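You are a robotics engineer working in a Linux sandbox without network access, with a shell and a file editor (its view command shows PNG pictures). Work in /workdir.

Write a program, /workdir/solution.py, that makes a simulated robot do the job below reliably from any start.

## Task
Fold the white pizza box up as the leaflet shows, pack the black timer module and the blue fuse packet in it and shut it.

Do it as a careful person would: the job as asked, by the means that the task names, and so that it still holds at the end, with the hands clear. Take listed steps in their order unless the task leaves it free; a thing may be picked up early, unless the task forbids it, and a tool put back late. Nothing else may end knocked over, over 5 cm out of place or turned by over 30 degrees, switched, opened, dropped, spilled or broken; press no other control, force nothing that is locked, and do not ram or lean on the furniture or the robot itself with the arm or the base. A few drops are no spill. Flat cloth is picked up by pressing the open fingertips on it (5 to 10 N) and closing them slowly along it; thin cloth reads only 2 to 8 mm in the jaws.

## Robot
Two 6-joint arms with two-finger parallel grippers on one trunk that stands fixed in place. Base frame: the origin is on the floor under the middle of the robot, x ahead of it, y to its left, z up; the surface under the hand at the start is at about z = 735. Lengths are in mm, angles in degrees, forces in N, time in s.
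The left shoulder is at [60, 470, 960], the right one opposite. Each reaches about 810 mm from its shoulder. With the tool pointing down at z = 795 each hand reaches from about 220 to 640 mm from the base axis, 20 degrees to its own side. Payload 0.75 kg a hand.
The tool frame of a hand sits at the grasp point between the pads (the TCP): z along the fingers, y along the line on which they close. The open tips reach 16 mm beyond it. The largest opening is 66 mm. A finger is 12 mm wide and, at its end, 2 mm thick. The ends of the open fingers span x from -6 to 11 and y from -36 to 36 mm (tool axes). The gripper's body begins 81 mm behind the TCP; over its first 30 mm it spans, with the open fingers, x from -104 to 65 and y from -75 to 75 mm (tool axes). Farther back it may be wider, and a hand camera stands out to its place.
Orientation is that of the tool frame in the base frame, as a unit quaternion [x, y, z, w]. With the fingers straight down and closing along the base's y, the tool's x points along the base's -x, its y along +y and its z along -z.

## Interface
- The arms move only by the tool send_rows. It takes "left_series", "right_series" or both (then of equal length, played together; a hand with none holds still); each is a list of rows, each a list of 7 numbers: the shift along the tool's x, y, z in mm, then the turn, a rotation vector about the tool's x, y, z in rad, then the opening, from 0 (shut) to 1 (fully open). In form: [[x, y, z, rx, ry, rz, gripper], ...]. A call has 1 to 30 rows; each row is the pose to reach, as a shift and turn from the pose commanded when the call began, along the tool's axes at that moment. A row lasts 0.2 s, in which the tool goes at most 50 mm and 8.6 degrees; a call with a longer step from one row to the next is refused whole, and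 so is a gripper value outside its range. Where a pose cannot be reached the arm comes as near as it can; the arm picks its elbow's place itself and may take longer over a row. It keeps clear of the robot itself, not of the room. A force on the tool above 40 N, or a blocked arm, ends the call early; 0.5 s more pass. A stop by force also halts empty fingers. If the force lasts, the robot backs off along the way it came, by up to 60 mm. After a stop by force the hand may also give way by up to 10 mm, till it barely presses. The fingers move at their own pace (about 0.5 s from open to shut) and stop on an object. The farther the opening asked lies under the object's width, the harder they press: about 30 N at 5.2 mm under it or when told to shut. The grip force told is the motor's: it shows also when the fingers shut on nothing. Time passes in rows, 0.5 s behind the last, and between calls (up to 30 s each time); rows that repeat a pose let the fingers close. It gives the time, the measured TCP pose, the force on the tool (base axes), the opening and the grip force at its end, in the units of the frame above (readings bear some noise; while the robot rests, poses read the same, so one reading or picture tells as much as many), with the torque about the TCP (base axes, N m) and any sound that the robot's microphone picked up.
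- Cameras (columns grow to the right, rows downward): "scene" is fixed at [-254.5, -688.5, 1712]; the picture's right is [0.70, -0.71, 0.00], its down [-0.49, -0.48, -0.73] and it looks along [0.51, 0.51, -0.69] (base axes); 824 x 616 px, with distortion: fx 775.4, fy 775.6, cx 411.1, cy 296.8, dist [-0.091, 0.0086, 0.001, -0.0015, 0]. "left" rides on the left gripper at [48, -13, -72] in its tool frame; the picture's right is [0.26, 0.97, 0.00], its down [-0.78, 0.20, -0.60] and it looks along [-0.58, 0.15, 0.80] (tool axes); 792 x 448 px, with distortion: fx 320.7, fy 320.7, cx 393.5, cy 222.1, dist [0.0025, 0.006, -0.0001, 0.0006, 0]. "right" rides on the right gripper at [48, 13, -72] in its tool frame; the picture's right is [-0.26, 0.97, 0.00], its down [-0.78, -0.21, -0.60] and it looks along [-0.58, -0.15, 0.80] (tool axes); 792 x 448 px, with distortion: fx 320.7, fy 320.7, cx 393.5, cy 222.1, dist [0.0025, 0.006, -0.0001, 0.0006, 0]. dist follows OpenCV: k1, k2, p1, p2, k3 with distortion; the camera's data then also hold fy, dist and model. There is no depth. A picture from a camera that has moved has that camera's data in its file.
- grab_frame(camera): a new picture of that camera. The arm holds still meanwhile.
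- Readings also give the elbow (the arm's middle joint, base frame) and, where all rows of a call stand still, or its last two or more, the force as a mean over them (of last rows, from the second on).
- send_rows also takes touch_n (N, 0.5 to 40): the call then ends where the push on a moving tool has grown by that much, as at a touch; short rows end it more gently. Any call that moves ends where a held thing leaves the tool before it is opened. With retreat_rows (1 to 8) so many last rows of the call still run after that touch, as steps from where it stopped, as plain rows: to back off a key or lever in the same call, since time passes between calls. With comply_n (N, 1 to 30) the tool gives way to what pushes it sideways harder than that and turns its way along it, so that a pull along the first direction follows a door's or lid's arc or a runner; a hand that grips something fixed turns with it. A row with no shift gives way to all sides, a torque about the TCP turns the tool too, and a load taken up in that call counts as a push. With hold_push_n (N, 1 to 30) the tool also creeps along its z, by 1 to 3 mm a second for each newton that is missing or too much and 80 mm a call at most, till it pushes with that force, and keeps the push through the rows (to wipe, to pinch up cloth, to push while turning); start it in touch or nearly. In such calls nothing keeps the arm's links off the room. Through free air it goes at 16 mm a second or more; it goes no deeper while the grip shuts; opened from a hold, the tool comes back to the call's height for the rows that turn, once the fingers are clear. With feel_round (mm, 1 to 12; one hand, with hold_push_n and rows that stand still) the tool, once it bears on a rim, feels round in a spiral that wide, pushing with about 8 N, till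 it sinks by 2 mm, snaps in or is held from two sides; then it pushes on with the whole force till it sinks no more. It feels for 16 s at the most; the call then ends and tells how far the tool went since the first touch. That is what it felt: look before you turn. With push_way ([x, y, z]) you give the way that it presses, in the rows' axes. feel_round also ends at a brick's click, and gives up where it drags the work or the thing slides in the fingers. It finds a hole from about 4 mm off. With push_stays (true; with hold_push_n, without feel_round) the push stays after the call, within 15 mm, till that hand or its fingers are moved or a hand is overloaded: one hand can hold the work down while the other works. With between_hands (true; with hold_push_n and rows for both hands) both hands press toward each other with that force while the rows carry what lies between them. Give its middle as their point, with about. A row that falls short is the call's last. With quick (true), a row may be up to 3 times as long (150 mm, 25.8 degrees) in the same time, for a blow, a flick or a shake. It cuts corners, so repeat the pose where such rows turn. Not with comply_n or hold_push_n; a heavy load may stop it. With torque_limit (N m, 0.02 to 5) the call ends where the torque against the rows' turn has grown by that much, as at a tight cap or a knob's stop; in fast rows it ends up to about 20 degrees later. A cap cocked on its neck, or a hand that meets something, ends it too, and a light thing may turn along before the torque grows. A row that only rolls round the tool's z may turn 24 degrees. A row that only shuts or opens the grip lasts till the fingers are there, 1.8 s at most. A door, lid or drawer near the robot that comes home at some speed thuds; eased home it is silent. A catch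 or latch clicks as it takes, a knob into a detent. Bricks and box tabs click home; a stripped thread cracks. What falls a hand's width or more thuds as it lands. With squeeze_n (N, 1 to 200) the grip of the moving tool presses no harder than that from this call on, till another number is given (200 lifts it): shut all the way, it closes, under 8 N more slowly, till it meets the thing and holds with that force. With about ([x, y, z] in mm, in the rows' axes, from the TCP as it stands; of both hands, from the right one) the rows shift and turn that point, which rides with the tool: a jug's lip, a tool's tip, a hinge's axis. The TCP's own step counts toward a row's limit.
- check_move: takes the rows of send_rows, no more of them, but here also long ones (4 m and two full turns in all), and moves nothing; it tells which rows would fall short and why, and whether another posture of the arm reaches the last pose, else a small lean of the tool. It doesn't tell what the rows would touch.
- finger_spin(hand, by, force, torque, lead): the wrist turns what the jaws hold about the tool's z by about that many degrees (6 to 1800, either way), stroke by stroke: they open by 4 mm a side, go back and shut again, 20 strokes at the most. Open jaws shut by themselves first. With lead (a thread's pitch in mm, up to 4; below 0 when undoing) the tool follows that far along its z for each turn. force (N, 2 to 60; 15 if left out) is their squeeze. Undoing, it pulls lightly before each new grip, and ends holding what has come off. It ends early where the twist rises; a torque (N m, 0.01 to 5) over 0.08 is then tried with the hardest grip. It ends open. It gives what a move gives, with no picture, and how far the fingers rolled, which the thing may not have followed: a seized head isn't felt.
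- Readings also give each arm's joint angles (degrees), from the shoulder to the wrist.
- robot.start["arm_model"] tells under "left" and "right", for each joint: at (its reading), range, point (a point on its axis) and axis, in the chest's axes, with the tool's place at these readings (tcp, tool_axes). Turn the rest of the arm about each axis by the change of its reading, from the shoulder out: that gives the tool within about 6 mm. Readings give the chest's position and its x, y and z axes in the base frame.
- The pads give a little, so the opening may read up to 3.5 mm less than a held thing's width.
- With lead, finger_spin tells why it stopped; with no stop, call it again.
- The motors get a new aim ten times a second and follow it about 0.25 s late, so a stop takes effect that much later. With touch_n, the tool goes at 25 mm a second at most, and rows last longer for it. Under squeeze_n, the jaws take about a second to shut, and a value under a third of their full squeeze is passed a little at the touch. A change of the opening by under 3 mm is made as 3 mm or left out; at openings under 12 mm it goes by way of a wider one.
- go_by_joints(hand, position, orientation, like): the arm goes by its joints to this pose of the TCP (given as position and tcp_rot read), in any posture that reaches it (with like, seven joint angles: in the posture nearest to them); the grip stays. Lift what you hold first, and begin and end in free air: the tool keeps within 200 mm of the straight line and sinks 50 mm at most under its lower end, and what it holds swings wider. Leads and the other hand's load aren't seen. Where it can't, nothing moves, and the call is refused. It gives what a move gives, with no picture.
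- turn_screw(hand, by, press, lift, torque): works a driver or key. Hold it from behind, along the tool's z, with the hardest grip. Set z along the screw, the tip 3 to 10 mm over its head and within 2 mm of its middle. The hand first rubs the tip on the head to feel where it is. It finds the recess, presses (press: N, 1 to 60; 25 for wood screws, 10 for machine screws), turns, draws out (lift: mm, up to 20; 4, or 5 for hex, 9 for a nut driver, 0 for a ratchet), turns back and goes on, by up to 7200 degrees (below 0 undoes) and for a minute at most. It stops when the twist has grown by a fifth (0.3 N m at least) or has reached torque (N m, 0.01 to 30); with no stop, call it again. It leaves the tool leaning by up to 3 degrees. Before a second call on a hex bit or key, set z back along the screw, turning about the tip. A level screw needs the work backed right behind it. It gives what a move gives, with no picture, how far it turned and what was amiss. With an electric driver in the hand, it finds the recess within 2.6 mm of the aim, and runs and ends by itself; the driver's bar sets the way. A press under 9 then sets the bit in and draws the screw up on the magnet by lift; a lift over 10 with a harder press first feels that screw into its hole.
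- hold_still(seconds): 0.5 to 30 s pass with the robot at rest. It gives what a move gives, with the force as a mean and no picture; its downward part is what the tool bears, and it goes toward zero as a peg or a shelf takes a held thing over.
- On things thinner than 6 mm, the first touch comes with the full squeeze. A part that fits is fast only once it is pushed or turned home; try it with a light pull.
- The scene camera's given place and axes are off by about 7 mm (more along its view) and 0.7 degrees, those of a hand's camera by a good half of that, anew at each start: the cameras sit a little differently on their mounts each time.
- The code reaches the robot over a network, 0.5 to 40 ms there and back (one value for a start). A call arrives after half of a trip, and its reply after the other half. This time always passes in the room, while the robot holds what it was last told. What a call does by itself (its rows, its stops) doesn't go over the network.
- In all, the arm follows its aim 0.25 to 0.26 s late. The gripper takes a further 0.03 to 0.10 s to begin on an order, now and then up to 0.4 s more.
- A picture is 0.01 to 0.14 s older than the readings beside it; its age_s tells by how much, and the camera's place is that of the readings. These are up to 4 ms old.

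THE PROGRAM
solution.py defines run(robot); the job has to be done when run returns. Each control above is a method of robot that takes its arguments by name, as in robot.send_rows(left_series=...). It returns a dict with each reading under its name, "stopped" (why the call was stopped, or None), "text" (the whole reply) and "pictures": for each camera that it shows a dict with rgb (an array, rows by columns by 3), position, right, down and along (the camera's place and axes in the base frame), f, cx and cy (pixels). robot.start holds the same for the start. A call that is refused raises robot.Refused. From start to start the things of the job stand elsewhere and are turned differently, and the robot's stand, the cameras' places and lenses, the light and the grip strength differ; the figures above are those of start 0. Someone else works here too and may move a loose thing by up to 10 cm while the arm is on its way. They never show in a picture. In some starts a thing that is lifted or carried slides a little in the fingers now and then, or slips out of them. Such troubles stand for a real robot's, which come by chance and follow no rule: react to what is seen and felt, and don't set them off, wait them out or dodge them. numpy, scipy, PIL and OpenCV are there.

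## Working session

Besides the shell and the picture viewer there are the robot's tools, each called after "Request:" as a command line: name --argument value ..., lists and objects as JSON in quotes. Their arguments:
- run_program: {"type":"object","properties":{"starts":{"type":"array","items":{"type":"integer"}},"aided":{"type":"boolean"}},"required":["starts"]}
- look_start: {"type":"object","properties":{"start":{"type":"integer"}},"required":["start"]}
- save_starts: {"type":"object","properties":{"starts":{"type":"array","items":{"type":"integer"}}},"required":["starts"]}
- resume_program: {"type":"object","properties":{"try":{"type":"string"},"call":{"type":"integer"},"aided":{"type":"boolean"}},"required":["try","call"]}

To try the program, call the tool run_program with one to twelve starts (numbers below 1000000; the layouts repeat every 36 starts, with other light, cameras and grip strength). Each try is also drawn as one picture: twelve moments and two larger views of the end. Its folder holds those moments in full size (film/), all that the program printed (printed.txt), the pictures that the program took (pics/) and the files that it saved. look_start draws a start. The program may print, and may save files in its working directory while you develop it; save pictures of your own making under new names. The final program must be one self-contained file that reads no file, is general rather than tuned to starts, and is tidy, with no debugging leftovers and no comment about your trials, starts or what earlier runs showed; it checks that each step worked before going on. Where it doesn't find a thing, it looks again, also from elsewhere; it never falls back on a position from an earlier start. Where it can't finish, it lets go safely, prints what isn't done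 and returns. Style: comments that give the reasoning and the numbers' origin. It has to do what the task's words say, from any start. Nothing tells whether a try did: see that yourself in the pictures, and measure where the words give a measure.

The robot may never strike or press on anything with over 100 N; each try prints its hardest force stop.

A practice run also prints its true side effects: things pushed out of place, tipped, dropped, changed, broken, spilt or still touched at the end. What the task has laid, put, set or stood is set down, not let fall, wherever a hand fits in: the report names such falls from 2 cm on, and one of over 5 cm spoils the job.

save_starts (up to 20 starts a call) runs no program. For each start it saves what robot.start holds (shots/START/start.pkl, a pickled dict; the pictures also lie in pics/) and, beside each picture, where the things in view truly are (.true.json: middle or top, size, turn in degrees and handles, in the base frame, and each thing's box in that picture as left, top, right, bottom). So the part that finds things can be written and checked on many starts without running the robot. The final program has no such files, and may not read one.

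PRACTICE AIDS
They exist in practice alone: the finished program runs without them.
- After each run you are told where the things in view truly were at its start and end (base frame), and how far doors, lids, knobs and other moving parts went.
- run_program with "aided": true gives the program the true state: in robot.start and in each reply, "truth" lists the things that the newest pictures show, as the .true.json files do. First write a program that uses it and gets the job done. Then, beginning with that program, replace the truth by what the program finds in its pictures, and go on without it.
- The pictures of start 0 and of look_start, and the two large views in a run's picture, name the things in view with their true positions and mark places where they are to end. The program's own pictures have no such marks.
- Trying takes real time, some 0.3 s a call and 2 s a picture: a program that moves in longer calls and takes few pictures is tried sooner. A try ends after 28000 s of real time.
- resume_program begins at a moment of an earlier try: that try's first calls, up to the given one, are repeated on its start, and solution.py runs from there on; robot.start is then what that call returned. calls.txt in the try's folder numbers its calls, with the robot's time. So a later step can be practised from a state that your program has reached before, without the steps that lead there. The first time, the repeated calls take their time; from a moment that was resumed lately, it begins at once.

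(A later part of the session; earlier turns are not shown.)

```bash
cd /workdir; ls; cat runs/064_start152/log.txt | tail -40; wc -l src/*.py
```

```text
__pycache__
ana.py
cam.py
dry.py
exp.py
final_058.py
fit0.py
fit1.py
fit2.py
fit3.py
geo0.py
gv.py
idk.py
idk2.py
idk3.py
idk4.py
kin.py
lg.sh
lib.py
lib0.py
log.txt
mk.sh
mont.py
pics
py
rec.pkl
rec.py
res.py
res2.py
runs
shots
sl.sh
solution.py
src
src_041
src_044
src_048
src_049
src_051
src_052
src_053
src_055
src_056
src_057
src_058
start0
sum.py
tmp
top.py
true_poses.npy
  look 554 fr=89 to=90 in=89 ba=44 fl=53 si-=90 be-=89 wi-=101 si+=90 be+=87 wi+=98 |[398.9 -58.2 -19.3] off [-0.7 -0.6 -0.2] to-7 in+7 263/343 0.2s 
STEP shut lid 6 ['left', (1, -15), [(1, 15)]]
    glance 558 right 32/50 [0.9 0.8 0. ] off [ 0.3  0.2 -0.2] to-7 in+7
    glance 560 left 0/2 [0. 0. 0.] off [3.2 8.9 0.1] to-7 in+7
    steer 15.7 [-6.4 -0.2] [0. 0.]
trouble the lid did not come down
trouble the lid did not come down
    82 src/a_math.py
   383 src/b_arm.py
   139 src/c_box.py
   275 src/d_vision.py
   350 src/e_room.py
   147 src/f_plan.py
   715 src/g_steps.py
   120 src/j_job.py
   129 src/z_debug.py
  2340 total
```

```bash
cd /workdir; cat src/g_steps.py
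```

```text
# ---------------------------------------------------------------- the steps
# A crease that was folded to some angle and held there for about 10 s springs back to
# 0.68 times that angle less 12 degrees. All folds overshoot by that rule.
SKEWS = {(sign, skew): abs(skew) / 5 for sign in (1, -1) for skew in (0, -15, 15, -30, 30)}
PINCHES = {(s, sign, lean): abs(lean) / 6 for s, sign, lean in product((1, -1), (1, -1), (0, 15, -15, 30, -30))}
NOTHING = np.zeros((0, 4))
RAISED = 7.    # degrees at which a fingertip fits under a panel's free edge


def scoop(edge, d, slope, tilt, sign, skew, under):
    """The outer finger of the open hand on the lower corner of a free edge that points along d,
    its tip `under` mm past that corner but 2 mm off the table."""
    down = -d * sind(tilt + 5) - Z * cosd(tilt + 5)
    corner = edge - (Z * cosd(slope) - d * sind(slope)) * CARD / 2
    depth = np.clip((corner[2] - TABLE - 2 - abs(skew) / 12) / -down[2], 0, under)
    return Pose(corner + down * depth, leaning(-d, tilt, sign * d) @ Ry(skew), finger(sign), OPEN)


def wall_pinch(box, v, s, sign, lean):
    """The shut fingers 19 mm down a side wall, leaning along it."""
    point, R = box.on('side+' if s > 0 else 'side-', 115 * s, v)
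    n = R[:, 2]
    return Pose(point, frame(n * n[2] - Z, n * sign) @ Ry(lean * sign))


class Step:
    """One hand works on the card while the other holds the box down with a fingertip.

    A step tells whether it is `done`, which creases it changes and to what (`result`), the `ways`
    to do it, the working hand's `pose` at each stage, and the `spots` on which to hold.
    """
    push, ways, name, tried, tries = 14., SKEWS, '', (), 0

    def __str__(self):
        return f'{type(self).__name__.lower()} {self.name}'.strip()

    def bent(self, box, a):
        return box.but({self.name: a})

    def moving_card(self, box):
        return np.vstack([self.bent(box, a).standing() for a in self.stages(box)])

    def work(self, box):
        return Strokes(self.ways, lambda *way: [self.pose(box, a, *way) for a in self.stages(box)], box.standing())

    def holds(self, box):
        return Strokes(fingertip_ways(self.spots), lambda spot, *way: [fingertip(box.at(*spot, CARD), *way)],
                       self.moving_card(box), presses=True)

    def team(self, box):
        box = box.but(place=(0, 0, 0))
        return Team(self.work(box), self.holds(box))

    def plan(self, eyes):
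        """Score, hand, way and helping ways where the box lies now. Ways that were tried before count for less."""
        team = self.team(eyes.box)
        for strokes in (team.work, *team.helps):
            strokes.cost += [2 * self.tried.count(way) for way in strokes.ways]
        return team.choose(eyes.room, eyes.box.place)

    def perform(self, eyes, hand, way, helps):
        self.eyes, self.bot, self.way, self.helps = eyes, eyes.bot, way, helps
        self.tried += (way, *helps)
        self.arm = getattr(self.bot, hand)
        self.helper = self.bot.other(self.arm)
        self.run()

    @property
    def box(self):
        return self.eyes.box

    def at(self, a, **details):
        return self.pose(self.box, a, *self.way, **details)

    def hold_pose(self):
        spot, *way = self.helps[0]
        return self.box.placed(fingertip(Box().at(*spot, CARD), *way))

    def engage(self, hover, aside=0.):
        """Bring both hands over the box, make sure that it is still there, and hold it down."""
        self.bot.travel({self.arm: hover, self.helper: self.hold_pose().slack(Z * 22 + aside)}, self.eyes.headroom())
        self.eyes.glance(self.helper, strict=True)
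        hold = self.hold_pose()
        Path(self.helper).to(hold.slack(Z * 6), 2).to(hold.but(load=-Z * self.push), 4).play()
        self.eyes.glance(self.arm, self.loose())

    def loose(self):
        """The creases that holding the box down may change."""
        return ()

    def line_up(self, pose, rows=None):
        Path(self.arm).to(pose, rows).play()
        self.arm.settle()
        if self.arm.short() > 8:
            raise Trouble('something is in the way of the fingers')

    def leave(self, path):
        """Play the working hand's way out. The other lets go at its end, or first if it is in the way."""
        late = Path(self.helper).wait(len(path) - 2).relax().by(Z * 60)
        if self.bot.keep_apart([path, late]):
            path.play(late)
        else:
            self.release()
            if not self.bot.keep_apart([path]):
                Path(self.helper).by(20 * Z - 70 * SIGN[self.helper.hand] * Y).play()
            path.play()

    def release(self):
        """The holding hand backs off along its fingers, or straight up if the other hand is in that way."""
        back, up = (Path(self.helper).relax().by(way) for way in (-70 * self.helper.goal.R[:, 2], 60 * Z))
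        (back if self.bot.keep_apart([back]) else up).play()


class Lift(Step):
    """Give a side its first bend: hold it flat and lift the blank by the opposite edge.

    A flat edge leaves no gap for a finger, so that one is lifted by friction, pushing 7 N against it.
    """
    top = 48.

    def __init__(self, name, far):
        self.name, self.far, self.result = name, far, {name: 14.}
        _, (u, v), (s, _), _ = PANELS[name]
        self.spots = [(u + 19 * s, v + shift) for shift in (0, -12, 12)]

    def done(self, box):
        return box.angle[self.name] >= RAISED

    def stages(self, box):
        return 0, self.top / 2, self.top

    def work(self, box):
        flat = bool(box.angle[self.far] < RAISED)
        self.ways = {(flat, sign, skew): cost for (sign, skew), cost in SKEWS.items() if not (flat and skew)}
        return super().work(box)

    def moving_card(self, box):
        hinge, d, _ = box.crease(self.name)
        card = hinge + (box.but({self.name: 0}).points() - hinge) @ rmat(np.cross(Z, d) * self.top).T
        return np.insert(card[card[:, 2] > TABLE + 8], 3, 3., axis=1)

    def pose(self, box, a, flat, sign, skew):
        hinge, (far_hinge, d, depth) = box.crease(self.name)[0], box.crease(self.far)
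        # The lifted side gives way by about a fifth of the angle.
        r, slope = d * cosd(a) + Z * sind(a), 1.2 * a + box.angle[self.far]
        edge = hinge + r * norm(far_hinge - hinge) + (d * cosd(slope) + Z * sind(slope)) * depth
        if flat:
            return scoop(edge, d, slope, 8 + .3 * a, sign, 0, 0).but(load=.3 * Z - 7 * r)
        return scoop(edge, d, slope, 26, sign, skew, 12 + a / 6)

    def loose(self):
        return self.name, self.far

    def run(self):
        arm, flat, d = self.arm, self.way[0], self.box.crease(self.far)[1]
        self.engage(self.at(0).slack(d * (6 if flat else 18) + Z * 40))
        start = self.at(0)
        self.line_up(start.slack(d * 5 + Z * 10 if flat else d * 16 + Z))
        if flat:
            Path(arm).to(start.but(d * 4, load=-1.5 * Z), 3).wait(1).to(start.but(load=start.load - Z), 4).play()
            for a in (.2, .6, 1.2):    # it slips unless the fingertip leaves the table slowly
                Path(arm).through([self.at(a)]).play()
        path = Path(arm) if flat else Path(arm).to(start, 3)
        path.through(map(self.at, (2, 3, 4.5, 6, 8, *steps(8, self.top, 2.5)))).play()
        path = Path(arm).through(self.at(a).but(load=self.at(a).load * np.interp(a, [15, 30], [0, .5]))
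                                 for a in steps(self.top, 13, 5))
        self.leave(path.by(d * 22).by(Z * 30).wait(1))


class Fold(Step):
    """Get a finger under a raised panel and fold it over to `top`, from where it springs back."""

    def __init__(self, name, spots, top, least, rest):
        self.name, self.spots, self.top, self.least, self.result = name, spots, top, least, {name: rest}

    def done(self, box):
        return box.angle[self.name] >= self.least

    def stages(self, box):
        return box.angle[self.name], 60, 90, (90 + self.top) / 2, self.top

    def pose(self, box, a, sign, skew):
        hinge, d, depth = box.crease(self.name)
        r, n = d * cosd(a) + Z * sind(a), Z * cosd(a) - d * sind(a)
        pose = scoop(hinge + r * depth, d, a, np.interp(a, [20, 90, 172], [26, 6, 28]), sign, skew, 11)
        # Past upright the fingertip itself bears on the panel's outer face.
        point = hinge + r * (depth - 11) - n * CARD / 2 if a > 85 else pose.point
        return pose.but(point=point, load=n * np.interp(a - box.angle[self.name], [0, 20, 160], [0, 2, 4]))

    def loose(self):
        return [NAMES[i] for i in family(NAMES.index(self.name))[:-1]]

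    def run(self):
        d = self.box.crease(self.name)[1]
        self.engage(self.at(self.box.angle[self.name]).slack(d * 20 + Z * 30))
        start = self.box.angle[self.name]
        self.line_up(self.at(start).slack(d * 16 + Z))
        Path(self.arm).to(self.at(start), 3).through(map(self.at, steps(start, self.top, 7))).play()
        self.bot.hold(10)
        self.leave(Path(self.arm).through(self.at(a).slack() for a in steps(self.top, .6 * self.top - 8, 10)).by(Z * 55))


class Ear(Step):
    """Pinch an ear from above and roll the wrist. Pushed from outside, it would only tilt its side wall."""
    push = 9.
    ways = {(sign, lean, direction): lean / 4 for sign in (1, -1) for lean in (0, 15, 28)
            for direction in range(0, 360 if lean else 1, 45)}

    def __init__(self, end, tag):
        self.end, self.name, self.side, self.s = end, f'{end} ear{tag}', 'side' + tag, int(tag + '1')
        # A front ear must stay short of square, or the inner wall lands on it. A back ear that stays
        # short hangs over the back wall and locks it.
        self.e, self.top, self.least = (-1, 146., 80) if end == 'front' else (1, 153., 85)
        self.result = {self.name: self.least + 6.}

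    def done(self, box):
        return box.angle[self.name] >= self.least or box.angle[self.end] > 30

    def holds(self, box):
        far = (130, 180) if self.end == 'front' else (-100, -135) if box.angle['front'] < 30 else (-15, 175)
        self.spots = [(u, v) for v in far for u in (0, -50 * self.s)]
        return super().holds(box)

    def stages(self, box):
        return np.linspace(box.angle[self.name], self.top, 6)

    def pose(self, box, a, sign, lean, direction, width=0., wall=76.):
        """The side wall leans out to `wall` meanwhile, which lifts the ear's corner off the floor."""
        side = np.interp(a - box.angle[self.name], [0, 40], [box.angle[self.side], wall if box.angle['front'] < 30 else 89])
        point, R = box.but({self.name: a, self.side: side}).on(self.name, 115 * self.s, 93 * self.e)
        z, n = box.R @ Rz(direction) @ X * np.tan(np.radians(lean)) - self.s * R[:, 0], R[:, 2]
        return Pose(point, frame(z - n * (n @ z), n * sign), TIP, width)

    def run(self):
        self.engage(self.at(self.box.angle[self.name], width=26).slack(Z * 35))
        start = self.box.angle[self.name]
        self.line_up(self.at(start, width=26), 4)
        self.arm.pinch(self.at(start), 200)
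        Path(self.arm).through(map(self.at, steps(start, self.top, 7))).play()
        self.bot.hold(8)
        path = Path(self.arm).through(self.at(a, wall=wall) for a, wall in np.linspace((self.top, 76), (.58 * self.top, 84), 9))
        path.to(self.at(.58 * self.top, wall=92), 2).wait(2).to(self.at(.58 * self.top, wall=86), 1)
        self.leave(path.by(0, 3, width=20).by(Z * 55))


class Tip(Step):
    """Give a panel its first bend: hold it flat and tip the box up by one of its side walls."""
    top = 42.

    def __init__(self, name, spot, along=25):
        self.name, self.spots, self.along, self.result = name, [spot], along, {name: 16.}
        self.ways = {way: cost for way, cost in PINCHES.items() if way[0] * spot[0] <= 0}

    def done(self, box):
        return box.angle[self.name] >= (12 if self.name == 'front' else 9)    # two fingers go under the front wall

    def stages(self, box):
        return np.linspace(0, self.top, 6)

    def turn(self, box, a):
        """The box tips about the crease or, for a wing, about the edge of the base 6 mm beyond it."""
        hinge, d, _ = box.crease(self.name)
        return hinge + 6 * box.U * (d @ box.U), rmat(np.cross(Z, d) * a)

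    def moving_card(self, box):
        (hinge, T), card = self.turn(box, self.top), box.but({self.name: 0}).standing()
        return np.vstack([card, np.insert(hinge + (card[:, :3] - hinge) @ T.T, 3, 3., axis=1)])

    def pose(self, box, a, *way, width=0.):
        pinch, (hinge, T) = wall_pinch(box, self.along, *way), self.turn(box, a)
        return Pose(hinge + T @ (pinch.point - hinge), T @ pinch.R, TIP, width)

    def loose(self):
        return [NAMES[i] for i in family(NAMES.index(self.name))[:-1]]

    def run(self):
        arm, back = self.arm, -self.at(0).R[:, 2]
        self.engage(self.at(0, width=30).slack(back * 35))
        self.line_up(self.at(0, width=30), 4)
        arm.pinch(self.at(0), 6)    # softly, so that the hand does not twist the wall
        Path(arm).through(self.at(a).but(load=2 * Z) for a in steps(0, self.top, 4)).play(laden=True)
        self.bot.hold(3)
        Path(arm).through(map(self.at, steps(self.top, .45 * self.top, 5))).play()
        self.release()    # held any longer, the panel would be bent flat again
        Path(arm).through(map(self.at, steps(.45 * self.top, 0, 5))).by(0, 3, width=28).by(back * 45).play(squeeze_n=200)


class Roll(Step):
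    """Raise the front wall, curl the inner wall over the ears and push its tabs into the slots.

    The inner finger leads the inner wall; the outer one comes to back the front wall. The stage
    `a` is the sum of the three creases' angles.
    """
    push, name, result = 16., 'front', ROLLED
    spots = [(u, v) for v in (30, 38) for u in (0, 20, -20)]
    ways = {(u, *way): cost for u in (20, -20) for way, cost in SKEWS.items()}

    def done(self, box):
        return box.rolled

    def start(self, box):
        return box.total(*ROLLED)

    def stages(self, box):
        return [max(a, self.start(box)) for a in (0, 60, 90, 120, 160, 190, 210, 230, 270)]

    def bent(self, box, a):
        front = min(box.angle['front'] + a - self.start(box), 90)
        top = min(box.angle['top'] + (a - front - box.angle['top'] - box.angle['inner']) * .6, 80)
        return box.but({'front': front, 'top': top, 'inner': a - front - top})

    def pose(self, box, a, u, sign, skew):
        V, start, bent = box.V, self.start(box), self.bent(box, a)
        point, R = bent.on('inner', u, -111.3 - np.interp(a, [190, 235], [31, 37]), -1)
        if a < 76:
            # The outer finger lies 10 mm lower than the inner one and has to stay off the table.
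            point = bent.on('inner', u, -152.3, -1)[0]
            point += np.clip(point[2] - TABLE - 12.5, 0, 11) * (V * sind(14) - Z * cosd(14))
        tilt = np.interp(a, [90, 180, 200, 225, 250], [35, 20, 8, -2, -3])
        width = np.interp(a, [45, 90, 150, 180], [14, 66, 66, 46]) if a < 190 else (box.local(point)[1] + 64) / cosd(tilt)
< truncated lines 323-445 >
...way), self.box.standing()), hands=('right',))
            score, _, (first, last, lean), _ = team.choose(eyes.room, (0, 0, 0))
            if score < -15:
                break
            foot, yaw, grip = good.foot, good.yaw, self.grip(good.foot, first, lean, OPEN)
            self.bot.travel({arm: grip.slack(-80 * grip.R[:, 2])}, eyes.headroom())
            if not good.find(eyes.view('right'), foot, self.box):
                self.search()
            turned = (good.yaw - yaw + 90) % 180 - 90
            if norm(good.foot - foot) < 12 and abs(turned) < 12:
                return first + turned, last, lean
        raise Trouble(f'the {self.name} could not be reached')

    def search(self):
        known = [] if self.good.foot is None else [self.good.foot]
        board = [] if self.eyes.room.board is None else [self.eyes.room.board]
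        table = [(self.eyes.room.line[1] + x, y) for y in (-290, -130, -400) for x in (120, 260)]
        self.eyes.search(self.good, [*known, *board, self.box.at(0, 0), *table])
        u, v, h = self.box.local(self.good.corners()).T
        # It has to lie in its own half, clear of where the wings and the flap come down.
        self.packed = (np.abs(u * np.sign(self.u) - 37) < 45).all() and -35 < v.min() and v.max() < 58 and h.max() < 10

    def holding(self):
        return abs(self.arm.width + 1.5 - self.good.size[1]) < 5    # the pads give by up to 3.5 mm

    def check_grip(self):
        if not self.holding():
            raise Trouble(f'the {self.name} is not in the fingers')

    def set_down(self, pose):
        self.line_up(pose.slack(8 * Z), 5)
        self.line_up(pose, 3)
        Path(self.arm).by(0, 4, width=self.good.size[1] + 11).wait(1).by(-70 * pose.R[:, 2]).play()

    def drag_clear(self, grip):
        """If a wall leaves no room for a finger, drag the good 30 mm off it by its top."""
        half = self.good.size[1] / 2
        x, y, z = ((self.box.points() - grip.point) @ grip.R).T
        y = y[(np.abs(x) < 14) & (np.abs(y) < half + 17) & (np.abs(z + 32) < 28)]
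        if len(y):
            way, top = -np.sign(y.mean()) * grip.R[:, 1], grip.but((self.good.size[2] - 4) * Z, load=-5 * Z)
            path = Path(self.arm).to(top.slack(20 * Z), 4).wait(2).to(top.slack(5 * Z), 2).to(top, 3)
            path.to(top.but(way * (half + 30 - np.abs(y).min()), load=3 * way - 5 * Z), 8).relax().by(50 * Z).play()
            raise Trouble(f'the {self.name} lay against a wall')

    def carry(self, way):
        arm, good = self.arm, self.good
        grip, *carry, _ = self.stroke(int(norm(self.box.local(good.foot)) / 16) + 4, *way)
        self.drag_clear(grip)
        ready = grip.but(width=good.size[1] + 18)    # no wider, since it may lie near a wall
        self.line_up(ready.but(-22 * grip.R[:, 2]))
        # It may have been moved while the hand came down. As with the box, a second alarm in a row is ignored.
        self.alarmed = not self.alarmed and not good.unmoved(self.eyes.view('right'))
        if self.alarmed:
            raise Trouble(f'the {self.name} is no longer where it was')
        self.line_up(ready, 3)
        Path(arm).through([grip]).wait(5).play(squeeze_n=good.squeeze)
        self.check_grip()
        try:
            Path(arm).to(carry[0], 4).through(carry).play(laden=True)
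            self.check_grip()
            self.eyes.glance(arm, strict=True)
            self.set_down(self.stroke(2, *way)[-1])
        except Trouble:
            self.bot.hold(1.5)    # time for empty fingers to shut
            if self.holding():    # then it goes back where it lay
                nearest = int(np.argmin([norm(pose.point[:2] - arm.point()[:2]) for pose in carry]))
                Path(arm).to(carry[nearest], 5).through(carry[nearest::-1]).play()
                self.set_down(grip)
            raise
        finally:
            good.foot = arm.point()

    def run(self):
        self.eyes.aside(self.helper)
        self.search()
        if not self.packed:    # it may have slipped into its place on an earlier try
            self.carry(self.reach())
            self.search()


class Shut(Step):
    """Lead the lid over, tuck the flap in behind the front wall and press the lid home.

    The stage `a` is the sum of the back wall's and the lid's angles. From 150 on the hand forks
    the box's back corner: one finger lies on the lid, the other backs the back wall. The first
    slides down to its place while the lid is upright, since it sticks once the crease pushes back.
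    """
    push, name, result = 10., 'lid', SHUT

    def done(self, box):
        return box.shut and self.start(box) >= 174

    def start(self, box):
        return box.total('back', 'lid')

    def bent(self, box, a):
        lid = max(min(box.angle['lid'], 50), a - 90)
        return box.but({'back': a - lid, 'lid': lid})

    def pose(self, box, a, sign, skew):
        V, bent = box.V, self.bent(box, a)
        point, R = bent.on('lid', 0, 104.7 + np.interp(a, [80, 92], [100, 43.5]), -1)
        if a < 81:    # so far the lid overhangs, and the finger's side bears on its end
            point = bent.on('lid', 0, 217.7, -1)[0] - np.interp(a, [45, 81], [16, 13]) * (V * sind(9) + Z * cosd(9))
        tilt = np.interp(a, [100, 149, 165, 181], [30, 40, 33, 31])
        force = min(np.interp(a, [80, 149], [2, 4.5]), (a - self.start(box)) / 20)
        load = unit(R[:, 2] - Z * np.interp(a, [100, 140], [0, 1])) * force
        return Pose(point, leaning(-V, tilt, sign * V) @ Ry(skew), finger(-sign, 56), 54., load)

    def tucker(self, box, v, h, sign, skew):
        return Pose(box.at(0, v, h), leaning(box.V, 45, sign * box.V) @ Ry(skew))

    def straddle(self, box, sign, skew):
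        """One pad on the front wall's inner edge, 9 mm from its end, and the other finger just outside
        the wall. A fingertip pressed on the wall's thin top could dig in and stick."""
        return self.tucker(box, -53.4, WALL, sign, skew).but(at=finger(sign, 27) - 9 * Z, width=27.)

    def team(self, box):
        box = box.but(place=(0, 0, 0))
        stages, spots = np.maximum((0, 92, 150, 150, 156, 166), self.start(box)), ((-95, 95), (-47, 68), (-51, 50))

        def helping(*way):
            return [self.straddle(box, *way)] * 3 + [self.tucker(box, *spot, *way) for spot in spots]
        return Team(Strokes(SKEWS, lambda *way: [self.pose(box, a, *way) for a in stages], NOTHING), Strokes(SKEWS, helping, NOTHING))

    def hold_pose(self):
        return self.straddle(self.box, *self.helps[0])

    def on_flap(self, a, fold):
        """The tucking fingertip 24 mm down the flap, whose crease takes 0.09 N for each degree beyond its rest."""
        point, R = self.bent(self.box, a).but({'flap': fold}).on('flap', 0, 241.7, -1)
        return self.tucker(self.box, *self.box.local(point)[1:], *self.helps[0]).but(load=R[:, 2] * .09 * max(fold - 52, 0))

    def steer(self, goals, within, rounds):
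        """Bring soft arms to their goals against the card, adding 0.35 N for each mm that they are short."""
        for _ in range(rounds):
            self.bot.play([Path(arm).to(goal.but(load=goal.load + self.extra[arm]), 2) for arm, goal in goals.items()])
            short = {arm: goal.point - arm.point(goal.at) for arm, goal in goals.items()}
            for arm in goals:
                short[arm] -= self.box.U * (self.box.U @ short[arm])
                self.extra[arm] = np.clip(self.extra[arm] + .35 * short[arm], -5, 5)
            if max(map(norm, short.values())) < within:
                break
        return max(map(norm, short.values()))

    def tuck(self):
        """The flap's edge passes the front wall from 98 degrees on, while the lid is 19 degrees open or more.
        The fingertip sticks to the card, so its track sets both the flap's and the lid's angle. It aims 9 degrees
        beyond, since the back wall gives way, and the leading hand lags so as not to bring the lid down early."""
        arm, helper, V = self.arm, self.helper, self.box.V
        self.extra = {arm: np.zeros(3), helper: np.zeros(3)}
        if self.steer({arm: self.at(150)}, 3, 3) > 6:
            raise Trouble('the lid did not come down')
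        Path(helper).relax().by(Z * 3, 1).by(Z * 47 - V * 47, 4).to(self.on_flap(150, 15).slack(Z * 6 - V * 10), 3).play()
        self.steer({arm: self.at(150), helper: self.on_flap(150, 15)}, 1.5, 4)
        for a, fold, lag in (*np.linspace((150, 40, 0), (155, 107, 3), 6), (159, 106, 2.5), (163, 104.5, 1), (166, 102, 0)):
            tip, lid = self.on_flap(a, fold), self.at(a - lag)
            lid = lid.but(load=lid.load - V * (V @ tip.load))
            # A fingertip that has to push much harder than reckoned is too near the crease or on the flap's edge.
            if self.steer({arm: lid, helper: tip}, 2.5, 4 if fold > 100 else 2) > 6 or self.extra[helper] @ V > 4.9:
                raise Trouble('the flap did not go in')
        Path(helper).relax().by(Z * 5 - V * 25).play(Path(arm).to(self.at(168), 2))

    def run(self):
        arm, V = self.arm, self.box.V
        start = self.start(self.box)
        # A lid that has sprung back half way is seen only to about 10 degrees.
        self.engage(self.at(start).slack(V * (45 if 70 < start < 160 else 22) + Z * 20), -V * 9)
        start = self.start(self.box)
        Path(arm).to(self.at(start), 4).play()
        if not self.box.shut:
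            stages = *range(36, 80, 4), *range(80, 92, 2), *range(92, 150, 4)
            Path(arm).through(self.at(a) for a in stages if a > start).play()
            self.tuck()
        path = Path(arm).through(self.at(a).but(load=-7 * Z) for a in (170, 174, 178, 181))
        path.to(path.end.but(load=-16 * Z), 4).play()
        self.bot.hold(10)
        self.leave(Path(arm).relax().by(Z * 8 + V * 4, 3).by(Z * 45 + V * 12, 5))


class Move:
    """One straight stroke that shifts and turns the box by `move`, and how well the arms could do it."""

    def __init__(self, room, box, move):
        self.move = move
        boxes = [self.along(box, t) for t in np.linspace(0, 1, 7)]
        lying = lying_room(room, box, box.place + np.outer([0, *self.parts()], move))
        score, self.hand, way, helps = self.team(boxes).choose(room, (0, 0, 0))
        self.score, self.ways = min(score, lying.min() - min(lying[0] - 8, 7)), (way, *helps)

    def along(self, box, t):
        return box.but(place=box.place + self.move * t)

    def parts(self):
        """Fractions of the stroke, one for each row, 8 mm apart."""
        return steps(0, 1, 8 / (norm(self.move * SLIDE_MM) + 16))


class Slide(Move):
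    """Drag the flat blank with a fingertip of each hand; card grips the pads better than the mat.

    A panel rubs on the mat at its corners, so the fingertips steer well only near corners far apart.
    One of them may slip, so a stroke is kept too short to shove anything far.
    """
    longest = 100.
    SPOTS = {(s * u, v): name + tag * (name == 'side') for s, tag in ((-1, '-'), (1, '+')) for name, u, v in (
        ('flap', 58, 236), ('lid', 72, 200), ('back', 76, 83), ('side', 113, 0), ('front', 76, -85), ('inner', 70, -135))}

    def team(self, boxes):
        spots = [spot for spot, name in self.SPOTS.items() if all(boxes[0].angle[NAMES[i]] < 5 for i in family(NAMES.index(name)))]
        strokes = []
        for directions in ((-80, -45, -10), (10, 45, 80)):
            ways = {way: abs(way[2] - 27) / 8 for way in fingertip_ways(spots, directions, (10, 20, 32), (0,))}
            strokes.append(Strokes(ways, lambda spot, *way: [fingertip(b.at(*spot, CARD), *way) for b in boxes[::3]], NOTHING, True))
        team = Team(*strokes, hands=('left',))
        team.gaps[0] = np.minimum(team.gaps[0], (cdist(*(s.point[:, 0] for s in strokes)) - 140) / 8)
        return team

    def perform(self, eyes):
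        bot = eyes.bot

        def tips(t):
            return [fingertip(self.along(eyes.box, t).at(*spot, CARD), *way) for spot, *way in self.ways]
        bot.travel({arm: tip.slack(Z * 25) for arm, tip in zip(bot.arms, tips(0))}, eyes.headroom())
        eyes.glance(bot.left, strict=True)
        # The finger that goes farther does the work, while pressing with the other mostly adds friction.
        lengths = np.array([norm(b.point - a.point) for a, b in zip(tips(0), tips(1))])
        pushes = 5 + 12 * lengths / lengths.max()
        bot.play([Path(arm).to(tip.slack(Z * 6), 2).to(tip.but(load=-Z * push), 4) for arm, tip, push in zip(bot.arms, tips(0), pushes)])
        paths, start = [Path(arm) for arm in bot.arms], np.array([arm.point(arm.goal.at) for arm in bot.arms])
        for t in self.parts():
            for path, tip, push in zip(paths, tips(t), pushes):
                along = tip.point - path.end.point
                path.append(tip.but(load=(.4 * along / max(norm(along), 2) - Z) * push))    # friction on the mat
        bot.play(paths)
        end = np.array([arm.point(arm.goal.at) for arm in bot.arms])
        bot.play([Path(arm).to(arm.goal.but(point=np.append(point[:2], TABLE + CARD), load=-Z * 5), 1).relax().by(Z * 40)
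                  for arm, point in zip(bot.arms, end)])
        # The box has gone as the fingertips have, unless they slipped.
        turn = wrap(np.subtract(*(atand(*(line[0] - line[1])[1::-1]) for line in (end, start))))
        origin = end.mean(0) + Rz(turn) @ (eyes.box.at(0, 0) - start.mean(0))
        eyes.box = eyes.box.but(place=(*origin[:2], wrap(eyes.box.place[2] + turn)))


class Draw(Move):
    """Draw the box along by a side wall, lifted by 2 mm so that only its own weight rubs on the mat."""
    longest = np.inf

    def team(self, boxes):
        ways = {way: cost for way, cost in PINCHES.items() if boxes[0].angle['side+' if way[0] > 0 else 'side-'] > 65}
        strokes = Strokes(ways, lambda *way: [wall_pinch(box, 0, *way) for box in boxes], NOTHING)
        strokes.clear = Strokes(ways, lambda *way: [wall_pinch(boxes[0], 0, *way)], boxes[0].standing()).clear
        return Team(strokes)

    def perform(self, eyes):
        bot, arm = eyes.bot, getattr(eyes.bot, self.hand)

        def pinch(t):
            return wall_pinch(self.along(eyes.box, t), 0, *self.ways[0])
        bot.travel({arm: pinch(0).slack(-40 * pinch(0).R[:, 2], width=30), bot.other(arm): parked(bot.other(arm))}, eyes.headroom())
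        eyes.glance(arm, strict=True)
        Path(arm).to(pinch(0).but(width=30), 4).play()
        arm.settle()
        arm.pinch(pinch(0), 16)
        try:
            Path(arm).by(2 * Z, 2).through(pinch(t).but(2 * Z) for t in self.parts()).to(pinch(1), 2).play(laden=True)
        finally:
            p, R = arm.tool()    # the box has come as far as the hand has
            eyes.box = self.along(eyes.box, min(self.parts(), key=lambda t: norm(pinch(t).p - p) + norm(rvec(pinch(t).R.T @ R))))
        Path(arm).by(0, 3, width=28).by(-45 * arm.goal.R[:, 2]).play(squeeze_n=200)
```

```bash
cd /workdir; ./py tmp/t20.py 064_start152 554 576 x; cat runs/064_start152/calls.txt | tail -22; cat tmp/t20.py
```

```text
554 send_ 6/6 t1257 | [-98.7 163.3 270.6] w66 F[-0.  -0.5  0.1] | [   9.6 -148.6  270.5] w66 F[1.2 3.9 0.6] bw44 l0 lf53 llw101 rlw98 ls90 rs90
555 grab_ 0/0 t1257 | [-98.7 163.3 270.6] w66 F[-0.  -0.5  0.1] | [   9.6 -148.6  270.5] w66 F[1.2 3.9 0.6] bw44 l0 lf53 llw101 rlw98 ls90 rs90
556 grab_ 0/0 t1257 | [-98.7 163.3 270.6] w66 F[-0.  -0.5  0.1] | [   9.6 -148.6  270.5] w66 F[1.2 3.9 0.6] bw44 l0 lf53 llw101 rlw98 ls90 rs90
557 send_ 29/29 t1264 | [  0.4 215.4  99.7] w54 F[ 0.3 -0.1  1.3] | [ -2.6 -66.5  53.8] w27 F[-0.8 -1.7  1.3] l0 lf53 llw101 rlw98 ls90 rs90
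558 grab_ 0/0 t1264 | [  0.4 215.4  99.7] w54 F[ 0.3 -0.1  1.3] | [ -2.6 -66.5  53.8] w27 F[-0.8 -1.7  1.3] l0 lf53 llw101 rlw98 ls90 rs90
559 send_ 0/6 t1266 | [  0.5 215.2  99.8] w54 F[ 0.2 -0.2  1.4] | [ -5.  -63.1  20.5] w27 F[0.5 1.6 5.8] bw42 l-0 lf53 llw101 ls90 rs90
560 grab_ 0/0 t1266 | [  0.5 215.2  99.8] w54 F[ 0.2 -0.2  1.4] | [ -5.  -63.1  20.5] w27 F[0.5 1.6 5.8] bw42 l-0 lf53 llw101 ls90 rs90
561 send_ 3/0 t1267 | [  2.2 202.2  85.8] w54 F[-3.3  0.6  0.5] | [ -4.7 -62.7  20.8] w27 F[0.2 1.6 6.1] l-0 lf53 llw101 rlw98 ls90 rs90
562 send_ 1/0 t1268 | [  3.4 196.3  80.6] w54 F[-2.9  0.9  1.1] | [ -4.7 -62.7  20.8] w27 F[0.  0.  6.1] l-0 lf53 llw101 rlw98 ls90 rs90
563 send_ 3/0 t1269 | [  2.2 171.6 104.3] w54 F[ 0.4  0.8 -1.2] | [ -4.8 -62.9  20.7] w27 F[0.3 1.8 7.3] bw50 l0 lf53 llw101 rlw98 ls90 rs90
564 send_ 3/0 t1270 | [  1.7 141.2 121. ] w54 F[ 0.9  0.3 -2.4] | [ -4.8 -62.9  20.7] w27 F[0.9 0.2 7.4] bw62 l2 lf53 llw101 rlw98 ls90 rs90
565 send_ 3/0 t1271 | [  0.2 107.2 130.6] w54 F[-3.5  1.8  1. ] | [ -4.7 -63.3  20.3] w27 F[-0.3  1.5  5.2] bw72 l4 lf53 llw101 rlw98 ls90 rs90
566 send_ 3/0 t1272 | [ -0.7  89.9 103. ] w54 F[-3.1  1.9  1.8] | [ -5.9 -64.1  18.8] w27 F[-0.7  1.9  3.4] bw75 l4 lf53 llw101 rlw98 ls90 rs90
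567 send_ 3/0 t1273 | [-0.9 80.  77.7] w54 F[-2.3  1.6  1.9] | [ -6.2 -64.5  17.9] w27 F[1.2 0.2 3.7] bw81 l4 lf53 llw101 rlw98 ls90 rs90
568 send_ 3/0 t1274 | [-0.9 72.1 73.6] w54 F[-3.5  3.2  2. ] | [ -6.1 -64.9  16.9] w27 F[-0.4 -0.4  2.6] bw86 l4 lf53 llw101 rlw98 ls90 rs90
569 send_ 3/0 t1276 | [-1.3 64.1 68.2] w54 F[-0.5  2.5  1.4] | [ -6.5 -65.8  15.5] w26 F[ 0.2 -0.6  1.5] bw91 l5 lf53 llw101 rlw98 ls90 rs90
570 send_ 3/0 t1277 | [ 0.4 62.3 60.7] w54 F[-0.4  4.2  4.8] | [ -6.7 -66.2  15.3] w27 F[ 0.7 -0.8  3.8] bw91 l10 lf53 llw101 rlw98 ls90 rs90
571 send_ 3/0 t1278 | [ 4.6 64.4 49.1] w54 F[-0.8  6.1  4.4] | [ -6.4 -67.   14.9] w26 F[ 0.8 -3.9  3.6] bw91 l1 llw101 rlw98 ls90 rs90
572 send_ 2/0 t1279 | [ 7.  65.1 45.1] w53 F[-1.4  8.5  7. ] | [ -6.  -67.3  15.1] w27 F[-0.2 -4.2  6.7] bw91 l1 llw101 rlw98 ls90 rs90
573 send_ 2/0 t1280 | [ 7.8 66.  43.2] w53 F[-6.1 11.7  6.5] | [ -5.9 -67.1  15.2] w27 F[ 0.4 -4.7  7.3] bw91 l1 llw101 rlw98 ls90 rs90
574 send_ 2/0 t1280 | [ 8.7 54.7 60.5] w53 F[-1.7 10.1  5.2] | [ -5.8 -68.3  14.6] w26 F[ 1.1 -4.1  5.2] bw91 l1 llw101 rlw98 ls89 rs90
575 send_ 2/0 t1281 | [ 6.3 61.9 46.9] w53 F[ 3.2 12.3  7.8] | [ -5.5 -68.7  14.7] w26 F[-0.2 -6.9  8.2] bw92 l1 llw101 rlw98 ls89 rs90
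554 1257.1 s send_rows
555 1257.1 s grab_frame
556 1257.2 s grab_frame
557 1263.8 s send_rows
558 1263.8 s grab_frame
559 1265.8 s send_rows
560 1265.8 s grab_frame
561 1267.0 s send_rows
562 1267.7 s send_rows
563 1268.8 s send_rows
564 1270.0 s send_rows
565 1271.1 s send_rows
566 1272.2 s send_rows
567 1273.3 s send_rows
568 1274.4 s send_rows
569 1275.5 s send_rows
570 1276.6 s send_rows
571 1277.7 s send_rows
572 1278.6 s send_rows
573 1279.5 s send_rows
574 1280.5 s send_rows
575 1281.4 s send_rows
from lib import *
import sys
run,a,b=sys.argv[1],int(sys.argv[2]),int(sys.argv[3])
d=glob.glob(f'/workdir/runs/{run}*')[0];rec=pickle.load(open(d+'/rec.pkl','rb'));st=pickle.load(open(d+'/state.pkl','rb'))
n0=int(re.search(r'RESUME=\((\d+)',open(d+'/solution.py').read())[1]) if 'RESUME=(' in open(d+'/solution.py').read() else 0
reply={}
m=max(k for k in st['marks'] if k<=a);box=Box(*st['truth'][m])
for i,(k,kw,r) in enumerate(rec):
    reply={**reply,**r};n=i+1+n0
    if a<=n<=b:
        bot=_B() if 0 else type('B',(),{})();bot.reply=reply;s=f'{n} {k[:5]} {len(kw.get("left_series",[]))}/{len(kw.get("right_series",[]))} t{reply["time_s"]:.0f}'
        for h in('left','right'):
            arm=Arm(bot,h);arm.cal=st['cal'][h=='right'];s+=f' | {box.local(arm.point())} w{arm.width:.0f} F{np.array(reply[h+"_ft_force"])@box.R}'
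        t={e['name'].replace('white pizza box ',''):e for e in r.get('truth') or []}
        s+=' '+' '.join(f"{''.join(w[0] for w in n.split())}{t[n]['now']:.0f}" for n in(('front wall','wall top','inner wall','left side','right side','left front ear','right front ear') if len(sys.argv)<5 else ('back wall','lid','lid flap','left lid wing','right lid wing','left side','right side')) if n in t)
        print(s)
```

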